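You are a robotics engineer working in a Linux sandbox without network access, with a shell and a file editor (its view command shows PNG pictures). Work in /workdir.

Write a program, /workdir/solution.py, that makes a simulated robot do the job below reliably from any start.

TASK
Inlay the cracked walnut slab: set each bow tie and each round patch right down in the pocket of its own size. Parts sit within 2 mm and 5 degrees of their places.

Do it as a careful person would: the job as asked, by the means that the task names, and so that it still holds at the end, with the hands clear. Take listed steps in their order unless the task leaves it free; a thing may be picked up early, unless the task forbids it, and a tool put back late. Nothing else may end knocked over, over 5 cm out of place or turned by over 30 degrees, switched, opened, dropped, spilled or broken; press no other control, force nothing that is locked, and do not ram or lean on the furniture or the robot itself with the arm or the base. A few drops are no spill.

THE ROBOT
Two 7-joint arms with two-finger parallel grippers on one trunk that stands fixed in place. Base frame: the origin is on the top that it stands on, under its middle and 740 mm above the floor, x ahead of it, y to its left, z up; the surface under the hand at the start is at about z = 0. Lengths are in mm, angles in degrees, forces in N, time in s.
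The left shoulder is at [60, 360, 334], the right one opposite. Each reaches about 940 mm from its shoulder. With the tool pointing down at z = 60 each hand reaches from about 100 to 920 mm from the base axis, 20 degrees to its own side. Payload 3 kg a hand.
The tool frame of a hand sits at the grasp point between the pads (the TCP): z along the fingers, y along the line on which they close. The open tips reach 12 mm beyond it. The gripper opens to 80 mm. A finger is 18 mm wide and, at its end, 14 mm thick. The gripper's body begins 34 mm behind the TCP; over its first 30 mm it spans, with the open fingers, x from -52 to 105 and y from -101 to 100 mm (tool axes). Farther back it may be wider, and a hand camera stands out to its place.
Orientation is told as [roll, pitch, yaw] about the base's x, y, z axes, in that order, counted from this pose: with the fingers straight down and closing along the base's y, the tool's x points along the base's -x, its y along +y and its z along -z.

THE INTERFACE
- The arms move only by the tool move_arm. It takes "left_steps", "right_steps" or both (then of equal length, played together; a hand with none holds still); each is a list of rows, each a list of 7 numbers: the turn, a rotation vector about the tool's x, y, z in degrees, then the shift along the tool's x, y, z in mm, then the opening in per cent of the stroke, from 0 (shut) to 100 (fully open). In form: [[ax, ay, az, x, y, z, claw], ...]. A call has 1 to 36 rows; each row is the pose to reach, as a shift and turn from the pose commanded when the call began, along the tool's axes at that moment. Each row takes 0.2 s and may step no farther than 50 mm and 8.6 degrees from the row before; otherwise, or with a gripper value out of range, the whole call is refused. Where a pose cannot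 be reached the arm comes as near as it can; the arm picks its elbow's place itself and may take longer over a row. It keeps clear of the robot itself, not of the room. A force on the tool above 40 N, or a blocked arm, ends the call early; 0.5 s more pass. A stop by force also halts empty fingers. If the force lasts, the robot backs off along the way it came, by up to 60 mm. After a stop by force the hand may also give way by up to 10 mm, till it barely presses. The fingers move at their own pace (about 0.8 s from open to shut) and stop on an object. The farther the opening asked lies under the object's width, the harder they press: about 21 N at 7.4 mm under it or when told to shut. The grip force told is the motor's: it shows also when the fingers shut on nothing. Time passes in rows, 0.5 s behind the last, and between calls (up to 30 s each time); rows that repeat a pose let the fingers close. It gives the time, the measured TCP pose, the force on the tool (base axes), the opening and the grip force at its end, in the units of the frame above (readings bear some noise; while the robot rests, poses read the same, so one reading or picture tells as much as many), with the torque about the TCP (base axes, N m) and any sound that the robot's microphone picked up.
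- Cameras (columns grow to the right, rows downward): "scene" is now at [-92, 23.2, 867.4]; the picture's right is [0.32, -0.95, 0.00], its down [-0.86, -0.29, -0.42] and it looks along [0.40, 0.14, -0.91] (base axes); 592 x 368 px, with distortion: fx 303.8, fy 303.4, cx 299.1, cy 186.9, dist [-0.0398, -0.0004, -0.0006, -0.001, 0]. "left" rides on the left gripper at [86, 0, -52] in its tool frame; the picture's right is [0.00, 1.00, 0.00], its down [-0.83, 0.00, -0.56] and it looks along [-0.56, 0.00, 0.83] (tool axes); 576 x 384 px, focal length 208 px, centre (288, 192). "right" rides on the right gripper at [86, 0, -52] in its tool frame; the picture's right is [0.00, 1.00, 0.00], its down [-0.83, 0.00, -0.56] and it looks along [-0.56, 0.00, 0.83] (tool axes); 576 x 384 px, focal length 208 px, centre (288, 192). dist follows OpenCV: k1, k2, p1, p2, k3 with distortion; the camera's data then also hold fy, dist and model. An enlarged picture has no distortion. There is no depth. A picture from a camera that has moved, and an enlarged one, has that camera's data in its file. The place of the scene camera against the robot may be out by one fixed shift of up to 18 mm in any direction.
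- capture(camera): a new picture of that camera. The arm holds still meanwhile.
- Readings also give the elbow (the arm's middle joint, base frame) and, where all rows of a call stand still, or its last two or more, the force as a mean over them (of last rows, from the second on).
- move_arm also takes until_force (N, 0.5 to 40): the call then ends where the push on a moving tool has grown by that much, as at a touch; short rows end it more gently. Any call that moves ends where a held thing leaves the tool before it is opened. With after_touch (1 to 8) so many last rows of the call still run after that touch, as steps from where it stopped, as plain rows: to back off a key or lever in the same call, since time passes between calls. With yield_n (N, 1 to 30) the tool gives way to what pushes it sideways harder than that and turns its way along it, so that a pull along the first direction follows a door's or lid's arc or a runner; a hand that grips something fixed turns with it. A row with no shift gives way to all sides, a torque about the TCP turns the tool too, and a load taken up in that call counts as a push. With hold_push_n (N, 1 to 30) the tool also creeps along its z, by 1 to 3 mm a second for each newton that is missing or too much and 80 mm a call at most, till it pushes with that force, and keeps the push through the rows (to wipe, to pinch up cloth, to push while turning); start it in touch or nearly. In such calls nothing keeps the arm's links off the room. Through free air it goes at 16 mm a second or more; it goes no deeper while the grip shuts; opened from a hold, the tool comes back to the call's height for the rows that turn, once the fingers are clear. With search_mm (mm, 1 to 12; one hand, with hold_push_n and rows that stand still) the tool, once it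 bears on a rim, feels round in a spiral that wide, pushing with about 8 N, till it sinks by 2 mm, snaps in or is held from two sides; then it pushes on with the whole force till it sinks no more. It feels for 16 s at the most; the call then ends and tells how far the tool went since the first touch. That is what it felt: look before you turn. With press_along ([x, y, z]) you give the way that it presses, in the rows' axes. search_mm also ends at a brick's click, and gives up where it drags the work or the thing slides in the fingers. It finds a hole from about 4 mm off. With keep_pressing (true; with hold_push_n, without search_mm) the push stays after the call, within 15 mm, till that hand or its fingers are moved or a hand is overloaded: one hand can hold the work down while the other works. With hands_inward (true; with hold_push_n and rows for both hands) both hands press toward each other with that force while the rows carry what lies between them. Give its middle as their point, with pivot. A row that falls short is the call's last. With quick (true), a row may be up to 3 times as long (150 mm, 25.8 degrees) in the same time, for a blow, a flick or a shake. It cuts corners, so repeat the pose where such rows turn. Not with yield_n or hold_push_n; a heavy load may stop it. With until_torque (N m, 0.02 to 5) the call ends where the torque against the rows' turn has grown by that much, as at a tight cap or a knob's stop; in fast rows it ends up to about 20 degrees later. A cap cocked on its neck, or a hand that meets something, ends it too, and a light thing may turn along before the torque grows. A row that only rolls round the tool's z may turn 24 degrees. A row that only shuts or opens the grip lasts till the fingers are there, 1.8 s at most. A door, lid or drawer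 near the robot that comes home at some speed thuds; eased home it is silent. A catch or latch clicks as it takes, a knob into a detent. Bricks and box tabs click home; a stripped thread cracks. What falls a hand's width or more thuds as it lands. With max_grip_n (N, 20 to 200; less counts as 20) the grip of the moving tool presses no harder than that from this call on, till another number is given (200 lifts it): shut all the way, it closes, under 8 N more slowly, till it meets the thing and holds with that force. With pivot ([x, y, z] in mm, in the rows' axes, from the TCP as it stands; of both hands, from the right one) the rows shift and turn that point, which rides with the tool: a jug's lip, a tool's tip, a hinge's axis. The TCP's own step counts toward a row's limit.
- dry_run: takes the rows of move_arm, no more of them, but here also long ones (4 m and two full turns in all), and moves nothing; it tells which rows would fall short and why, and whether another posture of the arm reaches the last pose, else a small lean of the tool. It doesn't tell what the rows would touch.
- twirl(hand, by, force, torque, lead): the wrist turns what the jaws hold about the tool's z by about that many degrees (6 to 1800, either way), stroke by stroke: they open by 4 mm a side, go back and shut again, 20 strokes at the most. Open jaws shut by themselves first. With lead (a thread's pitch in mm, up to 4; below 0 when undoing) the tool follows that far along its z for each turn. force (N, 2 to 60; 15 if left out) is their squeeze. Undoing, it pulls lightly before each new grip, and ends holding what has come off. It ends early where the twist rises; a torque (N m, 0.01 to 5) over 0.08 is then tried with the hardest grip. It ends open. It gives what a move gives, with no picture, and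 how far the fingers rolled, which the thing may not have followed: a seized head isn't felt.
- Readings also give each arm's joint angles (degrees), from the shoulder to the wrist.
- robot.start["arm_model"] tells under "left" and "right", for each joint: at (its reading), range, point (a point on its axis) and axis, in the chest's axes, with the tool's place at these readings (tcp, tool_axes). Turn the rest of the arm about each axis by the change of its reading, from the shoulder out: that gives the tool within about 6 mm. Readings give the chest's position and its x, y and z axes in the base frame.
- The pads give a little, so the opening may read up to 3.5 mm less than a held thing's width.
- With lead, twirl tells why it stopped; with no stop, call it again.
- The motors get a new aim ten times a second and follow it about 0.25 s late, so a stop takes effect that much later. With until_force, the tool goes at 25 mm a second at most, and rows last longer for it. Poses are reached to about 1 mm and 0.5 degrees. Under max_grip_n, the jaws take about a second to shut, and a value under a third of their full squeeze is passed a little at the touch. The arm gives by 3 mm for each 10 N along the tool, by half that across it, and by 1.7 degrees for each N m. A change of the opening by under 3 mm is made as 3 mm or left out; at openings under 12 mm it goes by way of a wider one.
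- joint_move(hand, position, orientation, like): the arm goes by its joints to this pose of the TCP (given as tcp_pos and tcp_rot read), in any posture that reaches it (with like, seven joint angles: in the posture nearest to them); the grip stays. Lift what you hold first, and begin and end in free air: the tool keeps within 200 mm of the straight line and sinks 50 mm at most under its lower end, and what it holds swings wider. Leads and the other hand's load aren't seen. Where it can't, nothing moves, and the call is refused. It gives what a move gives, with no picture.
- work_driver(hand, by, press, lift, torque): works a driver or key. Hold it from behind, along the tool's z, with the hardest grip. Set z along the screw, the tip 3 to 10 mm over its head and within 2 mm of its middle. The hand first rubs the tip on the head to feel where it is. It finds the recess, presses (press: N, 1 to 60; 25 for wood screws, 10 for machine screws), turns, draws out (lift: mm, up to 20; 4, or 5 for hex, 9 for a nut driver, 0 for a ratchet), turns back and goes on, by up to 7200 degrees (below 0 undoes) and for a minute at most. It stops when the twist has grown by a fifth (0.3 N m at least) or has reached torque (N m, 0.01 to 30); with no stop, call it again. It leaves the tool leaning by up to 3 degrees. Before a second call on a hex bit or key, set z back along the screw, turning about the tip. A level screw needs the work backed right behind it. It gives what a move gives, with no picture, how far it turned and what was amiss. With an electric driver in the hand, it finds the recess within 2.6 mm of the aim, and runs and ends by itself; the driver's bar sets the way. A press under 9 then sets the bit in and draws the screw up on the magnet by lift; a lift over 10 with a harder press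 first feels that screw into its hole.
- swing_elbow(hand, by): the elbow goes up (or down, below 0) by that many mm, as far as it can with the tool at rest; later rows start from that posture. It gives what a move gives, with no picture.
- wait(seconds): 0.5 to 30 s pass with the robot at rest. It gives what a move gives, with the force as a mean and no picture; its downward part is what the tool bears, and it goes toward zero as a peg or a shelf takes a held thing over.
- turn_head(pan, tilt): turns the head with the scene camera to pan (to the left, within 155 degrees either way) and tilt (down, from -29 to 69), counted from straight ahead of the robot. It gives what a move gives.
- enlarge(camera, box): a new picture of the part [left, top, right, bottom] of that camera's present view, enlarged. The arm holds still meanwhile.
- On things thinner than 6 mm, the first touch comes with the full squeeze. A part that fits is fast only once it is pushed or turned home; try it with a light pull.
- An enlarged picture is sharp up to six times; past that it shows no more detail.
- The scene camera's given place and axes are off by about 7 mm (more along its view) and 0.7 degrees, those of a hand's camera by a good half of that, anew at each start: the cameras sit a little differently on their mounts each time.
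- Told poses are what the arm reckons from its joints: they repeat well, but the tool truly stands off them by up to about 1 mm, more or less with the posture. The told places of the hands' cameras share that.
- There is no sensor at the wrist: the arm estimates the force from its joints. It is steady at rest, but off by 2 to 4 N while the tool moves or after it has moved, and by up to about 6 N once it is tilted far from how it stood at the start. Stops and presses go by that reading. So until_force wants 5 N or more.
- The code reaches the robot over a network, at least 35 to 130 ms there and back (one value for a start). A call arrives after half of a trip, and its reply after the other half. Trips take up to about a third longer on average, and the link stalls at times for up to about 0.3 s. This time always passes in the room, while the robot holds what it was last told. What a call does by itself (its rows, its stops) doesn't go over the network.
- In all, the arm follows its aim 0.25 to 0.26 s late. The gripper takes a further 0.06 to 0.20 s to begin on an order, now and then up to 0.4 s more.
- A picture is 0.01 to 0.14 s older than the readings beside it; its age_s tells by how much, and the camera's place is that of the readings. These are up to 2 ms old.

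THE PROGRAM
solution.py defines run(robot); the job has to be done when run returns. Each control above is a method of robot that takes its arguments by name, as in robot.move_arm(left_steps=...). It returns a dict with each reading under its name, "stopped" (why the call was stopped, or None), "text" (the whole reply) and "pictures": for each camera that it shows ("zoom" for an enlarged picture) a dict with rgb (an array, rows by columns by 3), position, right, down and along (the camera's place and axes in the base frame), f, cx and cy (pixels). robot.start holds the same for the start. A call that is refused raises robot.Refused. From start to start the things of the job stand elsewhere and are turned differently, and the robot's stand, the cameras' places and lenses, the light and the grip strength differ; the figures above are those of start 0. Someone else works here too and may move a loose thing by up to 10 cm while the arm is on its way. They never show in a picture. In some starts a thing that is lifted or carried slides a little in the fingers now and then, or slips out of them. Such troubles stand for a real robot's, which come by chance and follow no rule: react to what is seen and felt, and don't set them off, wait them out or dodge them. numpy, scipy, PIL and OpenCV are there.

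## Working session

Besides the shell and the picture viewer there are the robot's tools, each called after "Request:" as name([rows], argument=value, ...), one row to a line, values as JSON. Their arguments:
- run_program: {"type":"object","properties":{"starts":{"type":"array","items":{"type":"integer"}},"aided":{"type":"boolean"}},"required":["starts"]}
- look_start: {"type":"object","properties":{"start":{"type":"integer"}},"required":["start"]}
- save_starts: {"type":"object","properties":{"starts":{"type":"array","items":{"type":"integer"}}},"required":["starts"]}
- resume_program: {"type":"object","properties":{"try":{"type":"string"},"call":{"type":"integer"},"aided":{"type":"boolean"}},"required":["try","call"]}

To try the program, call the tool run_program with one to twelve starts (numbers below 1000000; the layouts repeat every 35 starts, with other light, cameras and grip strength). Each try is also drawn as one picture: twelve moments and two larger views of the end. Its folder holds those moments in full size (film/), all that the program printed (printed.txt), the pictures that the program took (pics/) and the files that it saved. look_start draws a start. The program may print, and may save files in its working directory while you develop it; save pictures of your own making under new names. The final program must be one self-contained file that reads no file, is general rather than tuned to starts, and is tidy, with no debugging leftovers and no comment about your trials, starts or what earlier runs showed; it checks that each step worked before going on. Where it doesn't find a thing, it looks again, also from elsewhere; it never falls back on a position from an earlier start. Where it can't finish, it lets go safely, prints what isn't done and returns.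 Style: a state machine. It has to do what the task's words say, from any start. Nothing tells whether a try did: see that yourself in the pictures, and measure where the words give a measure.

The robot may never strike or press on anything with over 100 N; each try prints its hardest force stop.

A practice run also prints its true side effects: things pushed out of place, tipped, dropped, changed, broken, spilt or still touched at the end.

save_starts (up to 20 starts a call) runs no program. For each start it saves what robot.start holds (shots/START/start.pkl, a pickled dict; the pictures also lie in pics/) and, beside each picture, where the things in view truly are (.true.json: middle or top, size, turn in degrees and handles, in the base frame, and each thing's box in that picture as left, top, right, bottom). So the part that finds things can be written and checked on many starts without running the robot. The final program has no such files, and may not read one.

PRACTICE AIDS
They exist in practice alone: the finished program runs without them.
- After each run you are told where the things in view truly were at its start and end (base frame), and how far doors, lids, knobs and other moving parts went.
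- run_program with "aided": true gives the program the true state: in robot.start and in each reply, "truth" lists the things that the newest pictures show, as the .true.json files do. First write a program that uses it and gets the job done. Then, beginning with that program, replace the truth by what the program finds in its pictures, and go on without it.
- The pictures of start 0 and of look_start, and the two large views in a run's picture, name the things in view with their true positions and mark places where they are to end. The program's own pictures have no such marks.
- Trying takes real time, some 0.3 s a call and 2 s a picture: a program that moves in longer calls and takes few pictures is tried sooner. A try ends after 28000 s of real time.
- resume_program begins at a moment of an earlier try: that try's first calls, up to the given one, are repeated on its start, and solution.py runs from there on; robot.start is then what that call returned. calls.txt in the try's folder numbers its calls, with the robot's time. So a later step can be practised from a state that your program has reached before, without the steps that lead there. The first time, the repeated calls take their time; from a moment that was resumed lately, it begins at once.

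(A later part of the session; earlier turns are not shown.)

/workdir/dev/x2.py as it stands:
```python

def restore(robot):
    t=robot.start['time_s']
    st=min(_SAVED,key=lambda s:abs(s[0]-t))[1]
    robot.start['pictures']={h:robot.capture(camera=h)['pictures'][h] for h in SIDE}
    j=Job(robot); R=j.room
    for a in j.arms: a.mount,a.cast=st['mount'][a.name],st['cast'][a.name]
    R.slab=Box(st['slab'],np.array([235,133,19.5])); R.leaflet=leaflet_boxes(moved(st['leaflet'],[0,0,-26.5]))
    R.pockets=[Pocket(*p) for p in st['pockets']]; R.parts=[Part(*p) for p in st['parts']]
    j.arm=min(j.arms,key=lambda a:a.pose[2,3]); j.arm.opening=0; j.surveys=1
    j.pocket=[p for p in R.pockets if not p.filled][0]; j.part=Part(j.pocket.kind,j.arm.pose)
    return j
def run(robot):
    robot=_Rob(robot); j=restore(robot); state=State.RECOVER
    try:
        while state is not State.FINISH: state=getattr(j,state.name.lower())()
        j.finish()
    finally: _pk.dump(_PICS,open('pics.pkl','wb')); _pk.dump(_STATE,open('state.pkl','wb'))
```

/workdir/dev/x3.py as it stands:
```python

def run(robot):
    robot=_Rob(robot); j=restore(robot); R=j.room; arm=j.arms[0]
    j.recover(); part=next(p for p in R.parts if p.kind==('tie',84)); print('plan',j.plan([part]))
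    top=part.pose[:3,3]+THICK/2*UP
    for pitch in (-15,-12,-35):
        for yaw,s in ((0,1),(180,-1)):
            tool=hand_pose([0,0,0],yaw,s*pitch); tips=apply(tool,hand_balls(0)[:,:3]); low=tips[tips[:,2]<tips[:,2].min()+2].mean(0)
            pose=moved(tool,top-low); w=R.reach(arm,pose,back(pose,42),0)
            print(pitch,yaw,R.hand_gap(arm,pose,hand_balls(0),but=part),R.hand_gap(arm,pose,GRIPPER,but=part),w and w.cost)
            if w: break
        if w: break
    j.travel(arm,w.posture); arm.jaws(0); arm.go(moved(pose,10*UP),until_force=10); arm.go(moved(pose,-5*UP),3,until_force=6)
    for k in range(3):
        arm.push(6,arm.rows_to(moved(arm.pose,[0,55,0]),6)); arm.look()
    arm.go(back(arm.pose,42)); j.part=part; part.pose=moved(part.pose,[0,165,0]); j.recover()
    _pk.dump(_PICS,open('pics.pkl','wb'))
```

```bash
cd /workdir; cat src/f_room.py
```

```text
# ------------------------------------------------------------------ the room, and ways through it

TALL = 300.0       # nothing on the benches stands higher
LOW = 120.0        # at this height a held part just clears the slab and what is in it
BERTH = 8.0        # kept free round the arm and a carried part
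TIP = 12.0         # from the TCP to the fingertips
STAND_OFF = 42.0   # from a grasp to where the hand looks at the part


def back(pose, distance):
    return pose @ frame([0, 0, -distance])


def facing(target, distance, yaw, pitch):
    """The tool's pose in which its camera looks at a target from a distance."""
    tool = hand_pose([0, 0, 0], yaw, pitch)
    camera = tool @ CAMERA
    return moved(tool, np.array(target) - distance * camera[:3, 2] - camera[:3, 3])


def ball_gap(points, balls):
    """How far each point lies outside some balls (x, y, z, radius)."""
    return (np.linalg.norm(points[..., None, :] - balls[:, :3], axis=-1) - balls[:, 3]).min(-1)


def hand_balls(opening, load=None):
    """Balls (x, y, z, radius, in the tool's frame) that cover the fingers and a held box."""
    w = opening / 2
    finger = [[x, w + y, TIP, 0] for x in (-9, 0, 9) for y in (0, 14)]
    finger += [[0, w + 7, 4, 8], [0, w + 9, -8, 10], [0, w + 19, -23, 14]]
    balls = np.vstack([finger, np.array(finger) * [1, -1, 1, 1]])
    if load is None:
        return balls
    points = np.vstack([corners(load.half * [share, 1, 1]) for share in (1, 0.33)])
    return np.vstack([balls, np.c_[apply(load.pose, points), np.zeros(len(points))]])


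def waist(kind):
    """How far the fingers stand apart on the middle of a part."""
    form, size = kind
    return size if form == "round" else TIE_WAIST * size + 4


@dataclass(eq=False)
class Hold:
    """A way to grip a part."""
    cost: float
    tool: np.ndarray  # in the part's frame
    width: float      # of the part between the fingers
    up: tuple = (0, 0, 1)  # the part's direction that is to point up when it is set down

    def clears_bench(self, kind):
        """Whether the hand keeps off the bench when it sets the part down."""
        balls = np.vstack([GRIPPER, hand_balls(self.width + 12)])
        lowest = (apply(self.tool, balls[:, :3]) @ self.up - balls[:, 3]).min()
        return lowest + half_size(kind) @ np.abs(self.up) > 4.5


def hold(cost, width, aside, lift, yaw, pitch=0, roll=0):
    """A hold aside of a part's middle, with the lowest fingertip so far over the part's foot."""
    tool = hand_pose(turn([0, 0, yaw]) @ [aside, 0, 0], yaw, pitch, roll)
    lowest = apply(tool, hand_balls(width + 12)[:, :3])[:, 2].min()
    return Hold(cost, moved(tool, [0, 0, lift - lowest - THICK / 2]), width)


@lru_cache(None)
def seating_holds(kind, pitch=0):
    """The holds in which a part can be seated."""
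    return [hold(6 * abs(pitch), waist(kind), 0, POCKET_DEPTH + (0.5 if pitch else 1.5), yaw, pitch)
            for yaw in range(0, 360, 30 if kind[0] == "round" else 180)]


@lru_cache(None)
def fetching_holds(kind):
    """Leaning and off-centre holds too, good for fetching a part out of a tight place."""
    form, size = kind
    if form == "round":  # (cost, width, where the pads bear, yaw)
        grips = [(0, size, 0, yaw) for yaw in range(0, 360, 30)]
    else:
        end = TIE_END * size
        grips = [(0, waist(kind), 0, yaw) for yaw in (0, 180)]
        grips += [(30 + 10 * abs(way), size, way * (end / 2 - 4), yaw)
                  for way, yaw in product((0, -1, 1), (90, 270)) if size <= STROKE - 8]
        grips += [(60, end, way * size / 2, yaw) for way, yaw in product((-1, 1), (0, 180))]
    pitches, rolls = (0, -8, 8, -15, 15, -22, 22, -30, 30, -45, 45, -55, 55), (0, -7, 7, -13, 13)
    holds = []
    for (cost, width, spot, yaw), pitch, roll, lift in product(grips, pitches, rolls, (5, 10, 14)):
        cost += abs(pitch) + 6 * abs(roll) + 6 * lift
        centred, axes = hold(cost, width, spot, lift, yaw, pitch, roll), turn([0, 0, yaw])
        edges = np.array([[spot, s * width / 2, THICK / 2 - 3] for s in (-1, 1)]) @ axes.T
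        for aside in (0,) if width == waist(kind) and form == "tie" else (0, -5, 5):
            tool = moved(centred.tool, aside * axes[:, 0])
            on_pad = (edges - tool[:3, 3]) @ tool[:3, :3]
            if np.abs(on_pad[:, 0]).max() < 7 and on_pad[:, 2].max() < TIP - 1:
                holds.append(Hold(cost + 5 * abs(aside), tool, width))
    return sorted((h for h in holds if h.clears_bench(kind)), key=lambda h: h.cost)


def turning_holds(part):
    """Holds that lean between a tipped part's upper side and the side that is to be up next.

    Where the hand can't make the whole quarter turn, the part falls the rest of the way.
    The dearest holds turn nothing; they only get the part to where there is room.
    """
    (form, size), half = part.kind, half_size(part.kind)
    now = np.abs(part.pose[2, :2]).argmax()
    if now == 1 and size > STROKE - 8:  # too long to span, so it is stood on its end first
        ways = list(product([0], (22, 35, 45), [90]))
    else:
        ways = list(product([2], (22, 35, 45), (90, 78, 66)))
    ways += product({0, 1, 2} - {now}, (0, 22, 45), [0])
    holds = []
    for (then, lean, sweep), sign, side in product(ways, (-1, 1), (-1, 1)):
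        up, goal = np.eye(3)[now], sign * np.eye(3)[then]
        axis = np.cross(up, goal)
        y, z = side * axis, -turn(lean * axis) @ up
        rise = half[now] - 3 if form == "tie" and (sweep or now == 0) else 3
        spot = up * max(rise, 20 - half[now]) + goal * (half[then] - 6) * (sweep > 0)
        holds.append(Hold(lean + 3 * (90 - sweep), frame(spot, np.c_[np.cross(y, z), y, z]),
                          2 * half @ np.abs(y), tuple(turn(sweep * axis) @ up)))
    return [h for h in holds if h.width <= STROKE - 8 and h.clears_bench(part.kind)]


def all_holds(part):
    """Every hold in which a part can be fetched and set down again, cheapest first."""
    turning = turning_holds(part) if tilt_of(part.pose) > 30 else []
    return sorted(fetching_holds(part.kind) + turning, key=lambda h: h.cost)


def pinching_holds(part):
    """Holds from above at any yaw, on whatever comes between the pads: for a wedged part."""
    ring = np.vstack([np.linspace(p, np.roll(p, 1, 0), 25 if len(p) == 4 else 1).reshape(-1, 2)
                      for p in rim(part.kind, 0)])
    skin = np.array([[x, y, z] for x, y in ring for z in np.linspace(-THICK / 2, THICK / 2, 15)])
    height, up = skin @ part.pose[2, :3], np.eye(3)[part.pose[2, :3].argmax()]
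    holds = []
    for yaw, pitch, aside, depth in product(range(0, 360, 15), (0, -12, 12, -25, 25, -40, 40),
                                            (0, -4, 4, -8, 8), (6, 11, 17)):
        tips = part.pose[:3, 3] + turn([0, 0, yaw]) @ [aside, 0, height.max() - depth]
        tool = inv(part.pose) @ back(hand_pose(tips, yaw, pitch), TIP)
        x, y, z = apply(inv(tool), skin).T
        outer, inner = (y[(np.abs(x) < 9 - edge) & (z < TIP - edge)] for edge in (0, 1.5))
        if len(inner) > 10 and 12 < np.ptp(outer) < min(np.ptp(inner) + 0.8, STROKE - 8):
            middle = frame([0, (outer.min() + outer.max()) / 2, 0])
            cost = abs(pitch) + 6 * abs(aside) + 4 * abs(depth - 12) + np.ptp(outer)
            holds.append(Hold(cost, tool @ middle, np.ptp(outer), tuple(up)))
    return sorted((h for h in holds if h.clears_bench(part.kind)), key=lambda h: h.cost)


def is_tipped(part):
    return tilt_of(part.pose) > 50


def squared(in_hand, kind):
    """A part's pose in the tool's frame once the shutting fingers have lined it up."""
    faces = np.eye(3) if kind[0] == "tie" else np.array([[1, 1, 0], [0, 0, 1]])
    across = in_hand[:3, :3] @ unit(max(faces * in_hand[1, :3], key=np.linalg.norm))
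    if across[1] < 0.94:  # so far askew, it stays on its edges
        return in_hand
    axes = turn(np.degrees(np.cross(across, [0, 1, 0]))) @ in_hand[:3, :3]
    return frame(in_hand[:3, 3] * [1, 0, 1], axes)


def cheapest(ways):
    return min(filter(None, ways), key=lambda way: way.cost, default=None)


@dataclass(eq=False)
class Reach:
    """How an arm gets to a working pose: in a straight line from a posture near it."""
    arm: Arm
    pose: np.ndarray
    start: np.ndarray
    posture: np.ndarray
    cost: float
    hold: Hold = None
    opening: float = STROKE
    part: Part = None


class Room:
    """What stands on the bench, and where the arms can go."""

    def __init__(self, arms):
        self.arms = arms
        self.bases = [arm.chain.base for arm in arms]
        self.slab = None
        self.leaflet = None
        self.pockets = []
        self.parts = []   # the loose ones
        self.strays = []
        self.failed = []  # Reaches that didn't work
        self.barred = []  # (arm, posture) that the robot wouldn't go to

    def other(self, arm):
        return next(a for a in self.arms if a is not arm)

    def large_things(self):
        """The slab, the leaflet, and all that hasn't been looked at, as boxes."""
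        def block(x0, x1, y0, y1, top):
            low, high = np.array([x0, y0, -500.0]), np.array([x1, y1, top])
            return Box(frame((low + high) / 2), (high - low) / 2)
        if self.slab is None:
            return [block(-2000, 2000, -2000, 2000, TALL)]
        x, y = self.slab.pose[:2, 3]
        far, side = x + WORK_AREA[0], WORK_AREA[1]
        return [self.slab, block(-2000, 2000, -2000, 2000, 0), block(far, 2000, -2000, 2000, 2000),
                block(0, 2000, y + side, 2000, TALL), block(0, 2000, -2000, y - side, TALL),
                *(self.leaflet or [block(x + SLAB_SIZE[1] / 2, 2000, -2000, 2000, TALL)])]

    def on_slab(self, place):
        return bool(self.slab.distance([*place[:2], SLAB_TOP / 2]) < 0)

    def seated(self):
        return [Part(p.kind, p.seat) for p in self.pockets if p.filled]

    def small_things(self, but=None):
        return ([p.box for p in self.seated() + self.parts if p is not but]
                + [Box(frame(stray.place), np.full(3, 35)) for stray in self.strays])

    def robot_balls(self, arm, as_it_stands=False):
        """Balls round the head's post and the other arm, parked or as it stands."""
        other = self.other(arm)
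        centres = other.chain.place(other.joints if as_it_stands else other.parked)[0][0]
        return np.vstack([POST, np.c_[centres, other.chain.radius + 15 * (other.chain.link > 1)]])

    def arm_gap(self, arm, postures, as_it_stands=False):
        """How much room the links have in each posture; below 0 is too little."""
        chain = arm.chain
        centres = chain.place(postures)[0]
        gaps = [chain.own_gap(centres, self.robot_balls(arm, as_it_stands))]
        hand = chain.link == 7
        for boxes, links, berth in ((self.bases, chain.link >= 5, 0),
                                    (self.large_things(), chain.link >= 3, BERTH - 4 * hand),
                                    (self.small_things(), hand, 3)):
            reach = (chain.radius + berth)[links]
            gaps += [(b.distance(centres[:, links]) - reach).min(1) for b in boxes]
        gaps += [3 * (np.abs(np.atleast_2d(postures) - posture).max(1) - 7)
                 for whose, posture in self.barred if whose is arm]
        return np.min(gaps, 0)

    def hand_gap(self, arm, tools, balls, but=None):
        """How far the fingers and their load stay from all else, at each pose of the tool."""
        tools = np.reshape(tools, (-1, 4, 4))
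        centres = rotate(tools[:, None, :3, :3], balls[:, :3]) + tools[:, None, :3, 3]
        own = np.c_[arm.chain.centre, arm.chain.radius][arm.chain.link == 0]
        boxes = self.bases + self.large_things() + self.small_things(but)
        gaps = [box.distance(centres) for box in boxes]
        gaps.append(ball_gap(centres, np.vstack([own, self.robot_balls(arm)])))
        return (np.min(gaps, 0) - balls[:, 3]).min(1)

    def posture(self, arm, poses, near=None):
        """The easiest clear posture at the first pose that leads on through the others.

        With near, the one most like that posture.  Gives the posture and its cost.
        """
        chain, cost = [], 0
        for pose in poses:
            q = arm.chain.postures(pose)
            if not len(q):
                return None, np.inf
            if chain:
                change = np.abs(chain[-1][:, None] - q).max(-1)
                q = q[change.argmin(1)]
                cost = np.where(change.min(1) < 20, cost, np.inf)
            chain.append(q)
            cost = np.maximum(cost, arm.chain.effort(q))
        rank = cost if near is None else 0.1 * cost + np.abs(chain[0] - near).sum(1)
        order = np.argsort(rank)[:np.isfinite(rank).sum()]
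        for batch in filter(len, (order[:20], order[20:])):
            gap = np.min([self.arm_gap(arm, q[batch]) for q in chain], 0)
            if (gap > 0).any():
                tight = np.where(gap > 0, 3 * np.maximum(15 - gap, 0), np.inf)
                best = np.argmin(rank[batch] + tight)
                return chain[0][batch[best]], cost[batch[best]] + tight[best]
        return None, np.inf

    def reach(self, arm, pose, start, extra, *grip):
        """The Reach from a start pose to a working pose, or None."""
        alike = sum(way.arm is arm and apart(way.pose, pose) < 12
                    and np.linalg.norm(turn_of(way.pose[:3, :3].T @ pose[:3, :3])) < 12
                    for way in self.failed)
        q, cost = self.posture(arm, [start, between(start, pose, 0.5), pose])
        if q is None or alike > 2:
            return None
        return Reach(arm, pose, start, q, cost + extra + 80 * alike, *grip)

    def stopovers(self, arm, ends):
        """Postures near two others, between them and all round the arm, to make a route of."""
        tools, found = arm.chain.place(ends)[1], []
        shifts = [[0, 0, z] for z in (30, 80, 180, 330)]
        shifts += [turn([0, 0, bearing]) @ [120, 0, 50] for bearing in range(0, 360, 60)]
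        for (q, tool), shift in product(zip(ends, tools), shifts):
            found.append(self.posture(arm, [moved(tool, shift)], near=q)[0])
        for share in (0.25, 0.5, 0.75):
            q = ends[0] + share * (ends[1] - ends[0])
            for tool in (between(*tools, share), arm.chain.place(q)[1][0]):
                found.append(self.posture(arm, [moved(tool, (LOW - tool[2, 3]) * UP)], near=q)[0])
        for bearing in arm.side * np.arange(-60, 91, 30):
            for radius, z in ((400, LOW), (400, 400), (560, LOW)):
                place = arm.chain.shoulder * [1, 1, 0] + turn([0, 0, bearing]) @ [radius, 0, z]
                found.append(self.posture(arm, [hand_pose(place, bearing)])[0])
        return np.reshape([q for q in found if q is not None], (-1, 7))

    def route(self, arm, goal, balls, ceiling=np.inf):
        """Postures that lead clear of everything from the arm's present one to a goal.

        The tool stays under a ceiling as far as it can.
        """
        def slack(q):
            return np.minimum(self.arm_gap(arm, q, as_it_stands=True),
                              self.hand_gap(arm, arm.chain.place(q)[1], balls) - BERTH)

        def toll(q):
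            return 4 * np.maximum(arm.chain.place(q)[1][:, 2, 3] - ceiling, 0)

        def leg_toll(a, b):
            q = np.linspace(a, b, int(np.abs(b - a).max() / 1.5) + 2)
            gaps = slack(q)
            clear = (gaps >= np.minimum(np.linspace(gaps[0], gaps[-1], len(q)), 0) - 1).all()
            return toll(q).max() if clear else np.inf
        ends = np.array([arm.joints, goal])
        if slack(goal)[0] < -BERTH:
            return None
        if leg_toll(*ends) <= toll(ends).max():
            return [goal]
        nodes = np.vstack([ends, self.stopovers(arm, ends)])
        nodes = nodes[(slack(nodes) > 0) | (np.arange(len(nodes)) < 2)]
        places = arm.chain.place(nodes)[1][:, :3, 3]
        length = (np.abs(nodes[:, None] - nodes).max(-1) + 10
                  + 0.3 * np.linalg.norm(places[:, None] - places, axis=-1))
        tolls, checked = np.maximum.outer(toll(nodes), toll(nodes)), set()
        while True:
            came_from = dijkstra(length + tolls, indices=1, return_predecessors=True)[1]
            path = [0]
            while came_from[path[-1]] >= 0:
                path.append(came_from[path[-1]])
            if path[-1] != 1:
                return None
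            legs = [(a, b) for a, b in zip(path, path[1:]) if (a, b) not in checked]
            if not legs:
                return list(nodes[path[1:]])
            for a, b in legs:
                tolls[a, b] = tolls[b, a] = leg_toll(nodes[a], nodes[b])
                checked |= {(a, b), (b, a)}

    def lookouts(self, place, distance):
        """Reaches from which a hand's camera sees a place; dearer if something is in the way."""
        found = []
        for arm, yaw, pitch in product(self.arms, range(0, 360, 45), (-15, 0, 15, 30)):
            pose = facing(place, distance, yaw, pitch)
            posture, cost = self.posture(arm, [pose])
            if posture is not None:
                sight = np.linspace((pose @ CAMERA)[:3, 3], place + 25 * UP, 15)
                own = np.c_[arm.chain.place(posture)[0][0], arm.chain.radius][arm.chain.link <= 5]
                gaps = [b.distance(sight) for b in self.bases + self.large_things()]
                gaps.append(ball_gap(sight, np.vstack([own, self.robot_balls(arm)])))
                found.append(Reach(arm, pose, pose, posture, cost + 10 * max(5 - np.min(gaps), 0)))
        return found

    def grasp(self, arm, part, holds, later=0.0):
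        """The best of some holds on a part that an arm can take, or None."""
        if not holds:
            return None
        poses = part.pose @ np.array([h.tool for h in holds])
        room_for_body = np.min([self.hand_gap(arm, back(poses, d), GRIPPER, but=part)
                                for d in (0, 16, STAND_OFF)], 0) > 0
        best = None
        for option, pose in compress(zip(holds, poses), room_for_body):
            if best and best.cost < later + option.cost + 25:
                break
            line = [back(pose, d) for d in (0, 8, 16, 28, STAND_OFF)]
            for play in (16, 12, 8):
                opening = option.width + play
                gap = self.hand_gap(arm, line, hand_balls(opening), but=part).min()
                if gap > 2 and opening <= STROKE:
                    cost = later + option.cost + 3 * (16 - play + max(6 - gap, 0))
                    load = hand_balls(option.width, Box(inv(option.tool), part.box.half))
                    cost += 100 * (self.hand_gap(arm, line[1:], load, but=part).min() < 0)
                    way = self.reach(arm, pose, line[-1], cost, option, opening, part)
                    best = cheapest([best, way])
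                    break
        return best

    def insertion(self, arm, pocket, part, in_hand, width):
        """The best way for an arm to set a held part into a pocket, or None."""
        spacing, twists = (180, [0]) if pocket.kind[0] == "tie" else (30, [-TWIST, 0, TWIST])
        found = []
        for yaw in range(0, 360, spacing):
            pose = pocket.seat @ upright([0, 0, 0], yaw) @ inv(in_hand)
            swept = [turned(moved(pose, 7 * UP), pocket.pose[:3, 3], angle) for angle in twists]
            gap = self.hand_gap(arm, swept, hand_balls(width + 8), but=part).min()
            if gap > 1:
                aside = -0.85 * max(pocket.kind[1] - 30, 0) * unit(pose[:3, 0] * [1, 1, 0])
                start = moved(pose, aside + 47 * UP)  # from here the camera sees past the part
                found.append(self.reach(arm, pose, start, 8 * max(6 - gap, 0)))
        return cheapest(found)

    def seatings(self, pocket, part):
        """The ways to set a well gripped part into a pocket, each with its holds, best first."""
        found = []
        for arm, pitch in product(self.arms, (0, 15, -15) if pocket.kind[0] == "round" else (0,)):
            holds = seating_holds(pocket.kind, pitch)
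            way = self.insertion(arm, pocket, part, inv(holds[0].tool), holds[0].width)
            if way:
                way.cost += holds[0].cost
                found.append((way, holds))
        return sorted(found, key=lambda seating: seating[0].cost)

    def free_spots(self, part, arms):
        """Spots on the bench with room for a held part, the handiest for some arms first."""
        x, y = self.slab.pose[:2, 3]
        spots = grid([100, y - 520], [x + 260, y + 521], 0)[::20, ::20].reshape(-1, 3)
        boxes = [b for b in self.bases + self.large_things() + self.small_things(part)
                 if b.pose[2, 3] + b.half[2] > 1]
        room = np.min([b.distance(spots) for b in boxes], 0) - part.kind[1] / 2
        radii = np.array([np.linalg.norm((spots - a.chain.shoulder)[:, :2], axis=1) for a in arms])
        rank = (4 * np.maximum(np.abs(radii - 520) - 120, 0).sum(0) + 2 * np.maximum(70 - room, 0)
                + 2 * np.maximum(280 - np.linalg.norm(spots, axis=1), 0)
                + 0.5 * np.linalg.norm(spots - part.pose[:3, 3], axis=1))
        spots = spots[np.argsort(rank)][room[np.argsort(rank)] > 22]
        while len(spots):
            yield spots[0]
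            spots = spots[np.linalg.norm(spots - spots[0], axis=1) > 70]

    def resting_places(self, arm, part, in_hand, grip, taker, holds):
        """Reaches that bring a held part just over a spot where the taker can grip it anew."""
        righted = Rotation.align_vectors([UP], [grip.up])[0].as_matrix()
        height, fingers = part.box.half @ np.abs(grip.up), hand_balls(grip.width + 16)
        found = []
        for spot in islice(self.free_spots(part, (arm, taker)), 30):
            for yaw in range(0, 360, 45):
                rest = frame(spot + (height + 5) * UP, turn([0, 0, yaw]) @ righted)
                pose, laid = rest @ inv(in_hand), lying(part.kind, rest)
                if self.hand_gap(arm, moved(pose, 3 * UP), fingers, but=part)[0] < 6:
                    continue
                down = self.reach(arm, pose, moved(pose, 50 * UP), 0)
                up = down and self.grasp(taker, laid, all_holds(laid) if is_tipped(laid) else holds)
                if up:
                    down.cost += up.cost + 0.3 * np.abs(down.posture - arm.joints).max()
                    found.append(down)
            if sum(way.cost < 150 for way in found) > 2 or len(found) > 12:
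                break
        return sorted(found, key=lambda way: way.cost)
```

```bash
cd /workdir; cat dev/mc.py; cat dev/log.py; cat dev/sum.sh; ls runs | tail -20
```

```text
exec(open('/workdir/dev/p1.py').read().split("if __name__")[0])
exec(open('/workdir/src/g_job.py').read())
from multiprocessing import Pool
def pts(kind,pose):
    P=np.vstack([ (p[i]+(p[(i+1)%len(p)]-p[i])*t) for p in layers(kind,[(0,0)]) for i in range(len(p)) for t in ([0] if kind[0]=='round' else np.linspace(0,1,12))])
    return apply(pose,np.vstack([P+[0,0,z] for z in (-10.5,-5,0,5,10.5)]))
def case(seed):
    rng=np.random.default_rng(seed); s=int(rng.integers(35)); room,_=world(s); room.parts=[]
    class R: start=pickle.load(open(f'/workdir/shots/{s}/start.pkl','rb'))
    J=Job(R); J.room=room; J.arms=room.arms; J.arm=room.arms[0]
    for a in room.arms: a.joints=a.parked
    k=int(rng.integers(2,13)); 
    for p in room.pockets[:k]: p.filled=True
    J.pocket=room.pockets[k]; kind=J.pocket.kind; half=half_size(kind)
    side=rng.random()<0.5; where=rng.choice(['slab','slab','edge','top'])
    c=room.slab.pose[:2,3]
    for _ in range(20000):
        ax=turn([0,0,rng.uniform(0,360)])@(turn([90,0,0]) if side else np.eye(3)); h=half[1] if side else half[2]
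        if where=='edge':
            xy=c+rng.uniform(-1,1,2)*[190,290]; pose=frame([*xy,h],ax); P=pts(kind,pose)
            d=min(b.distance(P).min() for b in [room.slab]+room.bases); 
            if 0<d<8 and min(b.distance(P).min() for b in room.leaflet)>-8 and xy[0]>100: break
        elif where=='slab':
            xy=c+rng.uniform(-1,1,2)*[110,225]; pose=frame([*xy,39+h],ax); P=pts(kind,pose)
            if 0<min(p.box.distance(P).min() for p in room.seated())<3: break
        else:
            q=room.seated()[rng.integers(k)]; tilt=rng.choice([0,1]) if kind[0]=='tie' else 0
            pose=frame([*(q.pose[:2,3]+rng.uniform(-8,8,2)),50+h],ax)
            if tilt:
                side=False; ax=turn([0,0,rng.uniform(0,360)])@turn([0,rng.uniform(10,25),0]); pose=frame([*(q.pose[:2,3]+rng.uniform(-40,40,2)),0],ax)
                pose[2,3]=39-pts(kind,pose)[:,2].min(); P=pts(kind,pose)
                if not 0<min(p.box.distance(P).min() for p in room.seated())<1.5: continue
            break
    else: return None
    part=Part(kind,settled(kind,pose),True); room.parts=[part]; t=time.time()
    way,taker=J.plan([part]); ok='none'
    if way:
        ok='ok'
        if room.route(way.arm,way.posture,hand_balls(80)) is None: ok='noroute'
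    return seed,where,'side' if side else 'flat',kind,ok,round(way.cost) if way else 0,(pose[:2,3]-c).round().tolist(),round(yaw_of(pose)),c.tolist(),round(time.time()-t,1)
if __name__=='__main__':
    with Pool(2) as p: O=[o for o in p.map(case,eval(sys.argv[1]),1) if o]
    from collections import Counter
    C=Counter((o[1],o[2],o[3][0],o[4]) for o in O)
    for k in sorted({k[:3] for k in C}): print(k,{r:C[k+(r,)] for r in('ok','none','noroute') if C[k+(r,)]})
    for o in O:
        if o[4]!='ok': print(*o)
    print('max time',max(o[-1] for o in O))

# ---- dev only: logging wrapper
import pickle as _pk, time as _tm
_PICS=[]; _VERB=[1]
class _Rob:
    def __init__(s,r): s._r=r; s.start=r.start; s.Refused=r.Refused; s.last=dict(r.start); s.n=0; s.truth=r.start.get('truth')
    def __getattr__(s,name):
        f=getattr(s._r,name)
        def call(**kw):
            s.n+=1
            try: r=f(**kw)
            except s.Refused as e:
                print(f'#{s.n} {name} REFUSED {e}'); raise
            s.last.update({k:v for k,v in r.items() if k!='pictures'})
            if r.get('truth') and r.get('pictures'): s.truth=r['truth']
            if name in('capture','enlarge'):
                h=kw['camera']; p=dict(r['pictures']['zoom' if name=='enlarge' else h]); p['cam']=h; p['tag']=f'#{s.n}'; p['truth']=r.get('truth')
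                p['read']={k:v for k,v in s.last.items() if k.startswith(h+'_')}; _PICS.append(p)
                if _VERB[0]: print(f'#{s.n} {name} {h} pic{len(_PICS)-1}')
            elif name!='dry_run':
                extra=[l for l in r['text'].split('\n') if l and not l.startswith(('left_','right_','chest','head','time_s','left joints','right joints'))]
                h=kw.get('hand') or ('left' if 'left_steps' in kw else 'right')
                o={k:v for k,v in kw.items() if k not in('left_steps','right_steps','hand','position','orientation','like')}
                if _VERB[0]: print(f"#{s.n} t{r['time_s']} {name[:5]} {h[0]} {o or ''}",r[h+'_tcp_pos'],r[h+'_tcp_rot'],'F',r[h+'_contact_force'],'w',r[h+'_width'],'q',[round(v) for v in r[h+'_joint angles']],[e[:110] for e in extra] or r['stopped'] or '')
            return r
        return call
_run=run
def _wrap(name):
    f=getattr(Job,name)
    def g(self):
        t=_tm.process_time(); print(f'== {name.upper()}',self.pocket.kind if self.pocket else '')
        try: r=f(self)
        except Exception:
            import traceback; print('TRACE',traceback.format_exc()); raise
        R=self.room; P=lambda T:np.r_[T[:3,3],yaw_of(T)].round(1).tolist()
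        if name=='find_slab' and R.slab: print('  slab',P(R.slab.pose),'cast',[a.cast.round(2) for a in self.arms])
        if name in('map_pockets','calibrate'): print('  pockets',[(p.kind[1],P(p.pose)) for p in R.pockets],'slab',P(R.slab.pose),[np.r_[a.mount[:3,3],turn_of(a.mount[:3,:3])].round(2).tolist() for a in self.arms])
        if name in('survey','recover','examine','check_slab'): print('  strays',[(s.form,s.place.round().tolist(),round(min(s.size,9999))) for s in R.strays],'leaflet',R.leaflet and P(_lf(R.leaflet))); print('  parts',len(R.parts),sorted([(p.kind[1],P(p.pose)+([round(tilt_of(p.pose))] if p.examined else [])) for p in R.parts])[::-1])
        if name=='choose' and r is State.APPROACH: print('  way',self.arm.name,P(self.way.pose),'tilt',round(tilt_of(self.way.pose)),'cost',round(self.way.cost),'w',round(self.way.hold.width,1),round(self.way.opening,1),'taker',self.taker and self.taker[0].name)
        if name in('pick','aim') and self.in_hand is not None: print('  inhand',self.in_hand[:3,3].round(1),self.in_hand[:3,2].round(3))
        if name=='aim' and r is State.INSERT: print('  pocket',P(self.pocket.pose),'goal',P(self.goal))
        if _tm.process_time()-t>3: print('  cpu',round(_tm.process_time()-t,1))
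        _STATE.append((name,len(_PICS),_cp(self)))
        return r
    setattr(Job,name,g)
_STATE=[]
def _cp(j): return dict(mount={a.name:a.mount for a in j.arms},cast={a.name:a.cast for a in j.arms},slab=j.room.slab and j.room.slab.pose,leaflet=j.room.leaflet and _lf(j.room.leaflet),pockets=[(p.kind,p.pose,p.filled) for p in j.room.pockets],parts=[(p.kind,p.pose) for p in j.room.parts],in_hand=j.in_hand)
for _s in State: _wrap(_s.name.lower())
_fs=fit_shape
def fit_shape(*a,**k):
    f=_fs(*a,**k); c=_sys._getframe(1).f_code.co_name; c2=_sys._getframe(2).f_code.co_name
    if c=='measure_in_hand' or c2 in('aim','approach'): print(f'  fit {c}',f.pose[:3,3].round(1),round(yaw_of(f.pose),1),'seen',round(f.seen,2),'agree',round(f.agree,2))
    return f
_cal=calibrate
def calibrate(v,s,p):
    r=_cal(v,s,p); print('  calib',[len(x) for x in s],'misfit',round(r[2],3),np.r_[r[0][:3,3],turn_of(r[0][:3,:3])].round(2)); return r
import sys as _sys; _sys.stdout=open("log.txt","w",buffering=1)
def run(robot):
    try: _run(_Rob(robot))
    finally: _pk.dump(_PICS,open('pics.pkl','wb')); _pk.dump(_STATE,open('state.pkl','wb'))
_si=Arm.stands_in
def _stands_in(self,q):
    a,b=self.chain.place([self.joints,q])[0][:,self.chain.link>=3]; d=np.linalg.norm(a-b,axis=1).max()
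    if d>15 or np.abs(self.joints-q).max()>15: print('  OFF',round(d),'mm',round(np.abs(self.joints-q).max()),'deg',q.round())
    return _si(self,q)
Arm.stands_in=_stands_in
def _lf(b): return upright([*(b[0].pose[:2,3]+b[1].pose[:2,3])/2,26.5],yaw_of(b[0].pose))
#!/bin/bash
for d in "$@"; do echo "--- $d"; grep -nE "^[0-9]+ mm|REFUSED|TRACE|Stopped|Not seated|All parts|== (EXAMINE|CHECK|SURVEY|INSPECT|SET_DOWN)|not in sight|don't agree|above 40|blocked|thud|out of reach" $d/log.txt | sed -E 's/joint_move REFUSED (.{25}).*/REF \1/; s/== //; s/ \(.(tie|round).*//' | cut -c1-150 | tr '\n' '|'; echo; done
024_start62
024_start67
024_start68
025_start67
026_start67
027_start67
028_start48
028_start49
028_start50
028_start53
028_start54
028_start56
028_start57
028_start58
028_start59
028_start60
028_start61
028_start64
029_start49
030_start49
```

```bash
cd /workdir; sed -i 's/    j.recover(); part=next/    j.recover(); R.strays=[]; part=next/' dev/x3.py; python3 dev/embed.py 028_start49 118 2>&1 | tail -2; dev/build.sh dev "tmp/states.py dev/x2.py dev/x3.py"; cat dev/embed.py; cat src/c_kin.py
```

```text
028_start49 118 set_down 175.6
2147 solution.py
"""embed.py RUN CALL [RUN CALL ...] -> tmp/states.py with the Job state at these calls"""
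import sys,pickle,base64,re
out=[]
for d,c in zip(sys.argv[1::2],sys.argv[2::2]):
    L=open(f'/workdir/runs/{d}/log.txt').read().split('\n'); n=next(n for n,l in enumerate(L) if l.startswith(f'#{c} '))
    k=sum(l.startswith('== ') for l in L[:n]); S=pickle.load(open(f'/workdir/runs/{d}/state.pkl','rb'))
    out.append((float(re.search(r' t(\S+) ',L[n])[1]),S[k-1][2])); print(d,c,S[k-1][0],out[-1][0])
open('/workdir/tmp/states.py','w').write(f'\nimport base64 as _b\n_SAVED=_pk.loads(_b.b64decode({base64.b64encode(pickle.dumps(out))!r}))\n')
# ------------------------------------------------------------------ arm geometry

def spins(axis, angles):
    """Rotation matrices about one axis by many angles (radians)."""
    k = np.cross(np.eye(3), axis)
    a = np.asarray(angles)[..., None, None]
    return np.eye(3) + np.sin(a) * k + (1 - np.cos(a)) * (k @ k)


def angle_about(axis, u, v):
    """The turn about an axis that brings u toward v (radians)."""
    return np.arctan2(np.cross(u, v) @ axis, (u * v).sum(-1) - (u @ axis) * (v @ axis))


def two_turns(first, second, u, v, branch):
    """Angles a, b about two square axes with spin(first, a) spin(second, b) u = v."""
    along_first, along_second = v @ first, u @ second
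    rest = (u * u).sum(-1) - along_first ** 2 - along_second ** 2
    across = branch * np.sqrt(np.where(rest >= 0, rest, np.nan))
    middle = (along_first[..., None] * first + along_second[..., None] * second
              + across[..., None] * np.cross(first, second))
    return angle_about(first, middle, v), angle_about(second, u, middle)


def rotate(matrices, v):
    return (matrices @ v[..., None])[..., 0]


POST = np.array([[0, 0, 15, 50], [0, 0, 60, 42], [35, 0, 95, 32], [-25, 0, 95, 32],
                 [-80, 0, 100, 35]] + [[17 - 0.226 * z, 0, z, 32] for z in range(130, 900, 40)])
GRIPPER = np.array([[0, y, z, 26] for y in (-78, -39, 0, 39, 78) for z in (-59, -95)]
                   + [[90, 0, -60, 22], [55, 0, -80, 14], [-38, 0, -60, 20]], float)


class Chain:
    """One arm's kinematics, and balls that cover its links."""

    def __init__(self, model, chest, side):
        self.at = np.array(model["at"])
        self.low, self.high = np.array(model["range"]).T
        self.point = np.array(model["point"]) + chest
        self.axis = unit(np.array(model["axis"]))
        self.tool = tool = frame(model["tcp"] + chest, np.transpose(model["tool_axes"]))
        self.shoulder = shoulder = self.point[0]
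        elbow, wrist, flange = self.point[[3, 4, 6]]
        foot, axis, z = shoulder * [1, 1, 0], self.axis, tool[:3, 2]
        upper = unit(self.point[2] - shoulder)
        fore = axis[4] * np.sign(axis[4] @ (wrist - elbow))
        inner = -side * axis[5]
        self.base = Drum(frame(foot), np.array([102, 102, 145]))
        balls = [(0, foot + [0, 0, h], 73) for h in range(160, 300, 40)]
        balls += [(1, shoulder + s * axis[1], 76) for s in (-78, -39, 0, 39, 78)]
        balls += [(2, shoulder + s * upper, 60) for s in (80, 150, 220)]
        balls += [(3, elbow + s * axis[3], 60) for s in (-55, 0, 55)]
        balls += [(4, wrist - s * fore, 57) for s in (340, 280, 220)]
        balls += [(5, wrist - s * fore + t * inner, r)
                  for s, t, r in ((150, 50, 42), (80, 80, 36), (0, 70, 52))]
        balls += [(6, wrist, 46)] + [(6, flange - s * z, 46) for s in (150, 107, 65)]
        balls += [(7, flange - 30 * z, 46)]
        balls += [(7, apply(tool, b[:3]), b[3]) for b in GRIPPER]
        self.link, self.centre, self.radius = (np.array(c) for c in zip(*balls))

    def carried(self, q):
        """How far each link has come from the model's posture, as rotations and shifts."""
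        change = np.radians(np.atleast_2d(q) - self.at)
        rot, shift = [np.tile(np.eye(3), (len(change), 1, 1))], [np.zeros((len(change), 3))]
        for j in range(7):
            own = spins(self.axis[j], change[:, j])
            shift.append(shift[-1] + rotate(rot[-1], self.point[j] - own @ self.point[j]))
            rot.append(rot[-1] @ own)
        return np.stack(rot, 1), np.stack(shift, 1)

    def place(self, q):
        """The balls' centres and the tool's pose in each posture."""
        rot, shift = self.carried(q)
        centres = rotate(rot[:, self.link], self.centre) + shift[:, self.link]
        tools = np.tile(np.eye(4), (len(rot), 1, 1))
        tools[:, :3, :3], tools[:, :3, 3] = rot[:, 7], shift[:, 7]
        return centres, tools @ self.tool

    def postures(self, pose, spare=2.5):
        """A fine sample of the postures that reach a pose, with room in every joint."""
        a, shoulder, elbow, wrist = self.axis, self.shoulder, self.point[3], self.point[4]
        last = np.radians(np.arange(self.low[6], self.high[6], 2.0) - self.at[6])
        last = np.tile(last, 4)
        wrist_way = np.repeat([1, 1, -1, -1], len(last) // 4)
        shoulder_way = np.repeat([1, -1, 1, -1], len(last) // 4)
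        goal = pose @ inv(self.tool)
        undo = spins(a[6], -last)
        whole = goal[:3, :3] @ undo
        reach = apply(goal, undo @ (wrist - self.point[6]) + self.point[6]) - shoulder
        u, v = wrist - elbow, shoulder - elbow
        with np.errstate(invalid="ignore"):
            cosine = (u @ u + v @ v - (reach ** 2).sum(1)) / (2 * np.sqrt((u @ u) * (v @ v)))
            inside = angle_about(a[3], u, v)
            bend = inside - np.sign(inside) * np.arccos(cosine)
        bent = spins(a[3], bend)
        back = bent.transpose(0, 2, 1) @ v - u
        q5, q6 = two_turns(a[4], a[5], -rotate(whole.transpose(0, 2, 1), reach), back, wrist_way)
        first = whole @ (bent @ spins(a[4], q5) @ spins(a[5], q6)).transpose(0, 2, 1)
        q1, q2 = two_turns(a[0], a[1], np.tile(a[2], (len(last), 1)), first @ a[2], shoulder_way)
        rest = (spins(a[0], q1) @ spins(a[1], q2)).transpose(0, 2, 1) @ first
        q3 = angle_about(a[2], np.tile(a[1], (len(last), 1)), rest @ a[1])
        q = self.at + np.degrees(np.stack([q1, q2, q3, bend, q5, q6, last], 1))
        middle = (self.low + self.high) / 2
        q = middle + wrap(q[np.isfinite(q).all(1)] - middle)
        return q[((q > self.low + spare) & (q < self.high - spare)).all(1)]

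    def effort(self, q):
        """How far postures are from the easy one, with the elbow up and no joint near its end."""
        spare = np.minimum(q - self.low, self.high - q)
        return (np.abs(q[:, 2]) + 0.4 * np.abs(q[:, 4]) + np.maximum(np.abs(q[:, 4]) - 70, 0)
                + 4 * np.maximum(15 - spare, 0).sum(1) + 3 * np.maximum(55 - q[:, 3], 0))

    def own_gap(self, centres, others):
        """The least gap between the arm and itself, the head's post or other balls."""
        def gap(mine, where, radii):
            far = np.linalg.norm(centres[:, mine, None] - where[:, None], axis=-1)
            return (far - self.radius[mine, None] - radii).min((1, 2))
        trunk, upper = self.link <= 1, self.link == 2
        return np.minimum.reduce([
            gap(self.link >= 5, centres[:, trunk], self.radius[trunk]),
            gap(self.link >= 6, centres[:, upper], self.radius[upper]),
            gap(self.link >= 2, others[None, :, :3], others[:, 3])])
```

Request:
resume_program(try="028_start49", call=118)

```text
start 49: the program ran to its end; ended at 206 s after 21 calls; force stops 0; side effects: none; picture: runs/031_start49/film.png
truly, at the start (base frame, mm): maple bow tie middle [320.0, -275.0, 11.0], turned -99.0 degrees; maple bow tie middle [223.0, 378.0, 11.0], turned -104.0 degrees; maple bow tie middle [388.0, 387.0, 11.0], turned -61.0 degrees; maple bow tie middle [563.0, -228.0, 11.0], turned -123.0 degrees; maple bow tie middle [195.0, -270.0, 11.0], turned -119.0 degrees; maple bow tie middle [502.0, 381.0, 11.0], turned -67.0 degrees; maple bow tie middle [297.0, 370.0, 11.0], turned -131.0 degrees; maple bow tie middle [401.0, -254.0, 11.0], turned -68.0 degrees; round red patch middle [328.0, 479.0, 11.0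], turned -103.0 degrees; round red patch middle [360.0, -418.0, 11.0], turned -65.0 degrees; round red patch middle [387.0, -320.0, 11.0], turned -7.0 degrees; round red patch middle [429.0, 476.0, 11.0], turned 53.0 degrees; round red patch middle [248.0, 501.0, 11.0], turned 107.0 degrees; leaflet middle [665.0, 40.0, 133.0], turned -91.0 degrees
truly, at the end (base frame, mm): maple bow tie middle [354.0, 257.0, 40.0], turned 4.0 degrees; maple bow tie middle [550.0, 330.0, 11.0], turned -88.0 degrees; maple bow tie middle [455.0, 371.0, 11.0], turned -62.0 degrees; maple bow tie middle [563.0, -228.0, 11.0], turned -123.0 degrees; maple bow tie middle [195.0, -270.0, 11.0], turned -119.0 degrees; maple bow tie middle [502.0, 381.0, 11.0], turned -67.0 degrees; maple bow tie middle [297.0, 370.0, 11.0], turned -131.0 degrees; maple bow tie middle [401.0, -254.0, 11.0], turned -68.0 degrees; round red patch middle [328.0, 479.0, 11.0], turned -103.0 degrees; round red patch middle [360.0, -418.0, 11.0], turned -65.0 degrees; round red patch middle [387.0, -320.0, 11.0], turned -7.0 degrees; round red patch middle [429.0, 476.0, 11.0], turned 53.0 degrees; leaflet middle [665.0, 40.0, 133.0], turned -91.0 degrees; cracked walnut slab middle [360.0, 60.0, 21.0], turned -90.0 degrees
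```

```bash
cd /workdir; cat runs/031_start49/log.txt | cut -c1-260
```

```text
#1 capture left pic0
#2 capture right pic1
== RECOVER ('tie', 84)
#3 t177.8 joint l  [439.7, 252.3, 281.1] [0.1, 29.9, -45.2] F [1.5, -0.6, 1.5] w 0.0 q [22, -6, 0, 131, -12, 83, -19] 
#4 t179.6 move_ l  [439.6, 252.3, 281.0] [0.1, 29.9, -45.1] F [1.6, -0.6, 1.6] w 79.6 q [22, -6, 0, 131, -12, 83, -19] 
#5 enlarge left pic2
  strays [] leaflet [667.9, 49.4, 26.5, 89.0]
  parts 12 [(84, [550.3, 167.2, 10.5, -87.8]), (72, [562.4, -228.0, 10.6, 57.1]), (72, [454.1, 372.2, 10.4, -61.4]), (60, [500.9, 382.8, 10.4, -67.0]), (60, [194.0, -270.1, 10.5, 61.3]), (48, [400.1, -254.3, 10.3, -68.7]), (48, [295.8, 370.6, 10.5, 49.3]), (35
plan (None, None)
-15 0 [9.91320013] [7.69828603] 50.94996537039965
#6 t183.1 joint l  [506.3, 188.0, 154.4] [5.7, 7.6, -23.7] F [1.0, 0.7, 1.2] w 79.6 q [30, 8, -7, 136, -7, 43, 4] 
#7 t184.8 joint l  [545.0, 167.2, 76.4] [0.1, -14.9, -0.1] F [0.8, -0.4, -0.4] w 79.6 q [40, 22, -16, 141, -2, 4, 27] 
#8 t186.7 move_ l  [544.8, 167.2, 75.4] [0.1, -14.9, -0.1] F [-0.5, 0.7, -0.9] w 0.0 q [40, 23, -16, 141, -2, 4, 27] 
#9 t188.6 move_ l {'until_force': 10} [556.2, 167.3, 44.4] [0.1, -14.9, -0.1] F [-0.1, 0.0, -0.6] w 0.0 q [36, 29, -13, 137, -1, 1, 26] 
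#10 t190.4 move_ l {'until_force': 6} [556.8, 166.9, 35.0] [0.1, -14.9, -0.1] F [0.1, 0.1, -0.1] w 0.0 q [36, 30, -13, 137, -1, 0, 26] ['stopped in row 5 (left hand): the force on the tool changed by as much as was asked; the commanded pose now li']
#11 t193.0 move_ l {'hold_push_n': 6, 'press_along': [0.25713279315469617, -0.0016866435833651102, 0.9663746074467636]} [556.4, 221.2, 35.2] [0.0, -15.2, -0.1] F [-1.4, -1.9, 6.9] w 0.0 q [27, 29, -10, 140, -3, -3, 21] 
#12 capture left pic3
#13 t195.8 move_ l {'hold_push_n': 6, 'press_along': [0.2621891786408647, -0.0, 0.9650164944723114]} [556.4, 275.3, 35.1] [-0.1, -15.2, -0.2] F [-0.8, -3.1, 7.1] w 0.0 q [17, 28, -7, 143, -6, -5, 16] 
#14 capture left pic4
#15 t198.5 move_ l {'hold_push_n': 6, 'press_along': [0.26218917864086466, 0.0016842706613622734, 0.9650150246685114]} [555.5, 330.9, 35.2] [-0.1, -15.2, -0.1] F [-0.5, -2.8, 7.4] w 0.0 q [5, 27, -3, 144, -9, -6, 12] 
#16 capture left pic5
#17 t199.7 move_ l  [544.3, 331.7, 73.0] [0.0, -15.2, -0.1] F [0.2, 0.4, -0.3] w 0.0 q [5, 19, -3, 148, -9, -2, 11] 
== RECOVER ('tie', 84)
#18 t201.8 joint l  [576.3, 314.3, 124.8] [6.5, 6.9, -24.6] F [0.7, -0.5, 0.4] w 0.0 q [7, 16, 0, 130, -13, 39, -8] 
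#19 t203.6 joint l  [569.1, 313.3, 241.7] [-0.1, 29.7, -45.0] F [1.3, -1.3, 1.0] w 0.0 q [9, 14, 2, 112, -17, 80, -27] 
#20 t205.5 move_ l  [569.1, 313.2, 241.5] [-0.1, 29.8, -45.0] F [1.4, -1.2, 1.2] w 79.8 q [9, 14, 2, 112, -17, 80, -27] 
#21 enlarge left pic6
  strays [('tie', [549.0, 331.0, 10.0], 9999), ('tie', [473.0, 221.0, 50.0], 81)] leaflet [667.9, 49.4, 26.5, 89.0]
  parts 11 [(72, [562.4, -228.0, 10.6, 57.1]), (72, [453.5, 372.3, 10.2, -61.2]), (60, [500.5, 382.8, 10.3, -66.3]), (60, [194.0, -270.1, 10.5, 61.3]), (48, [400.1, -254.3, 10.3, -68.7]), (48, [295.8, 370.6, 10.5, 49.3]), (35, [326.3, 480.0, 10.3, 0.0]), (30, 
```

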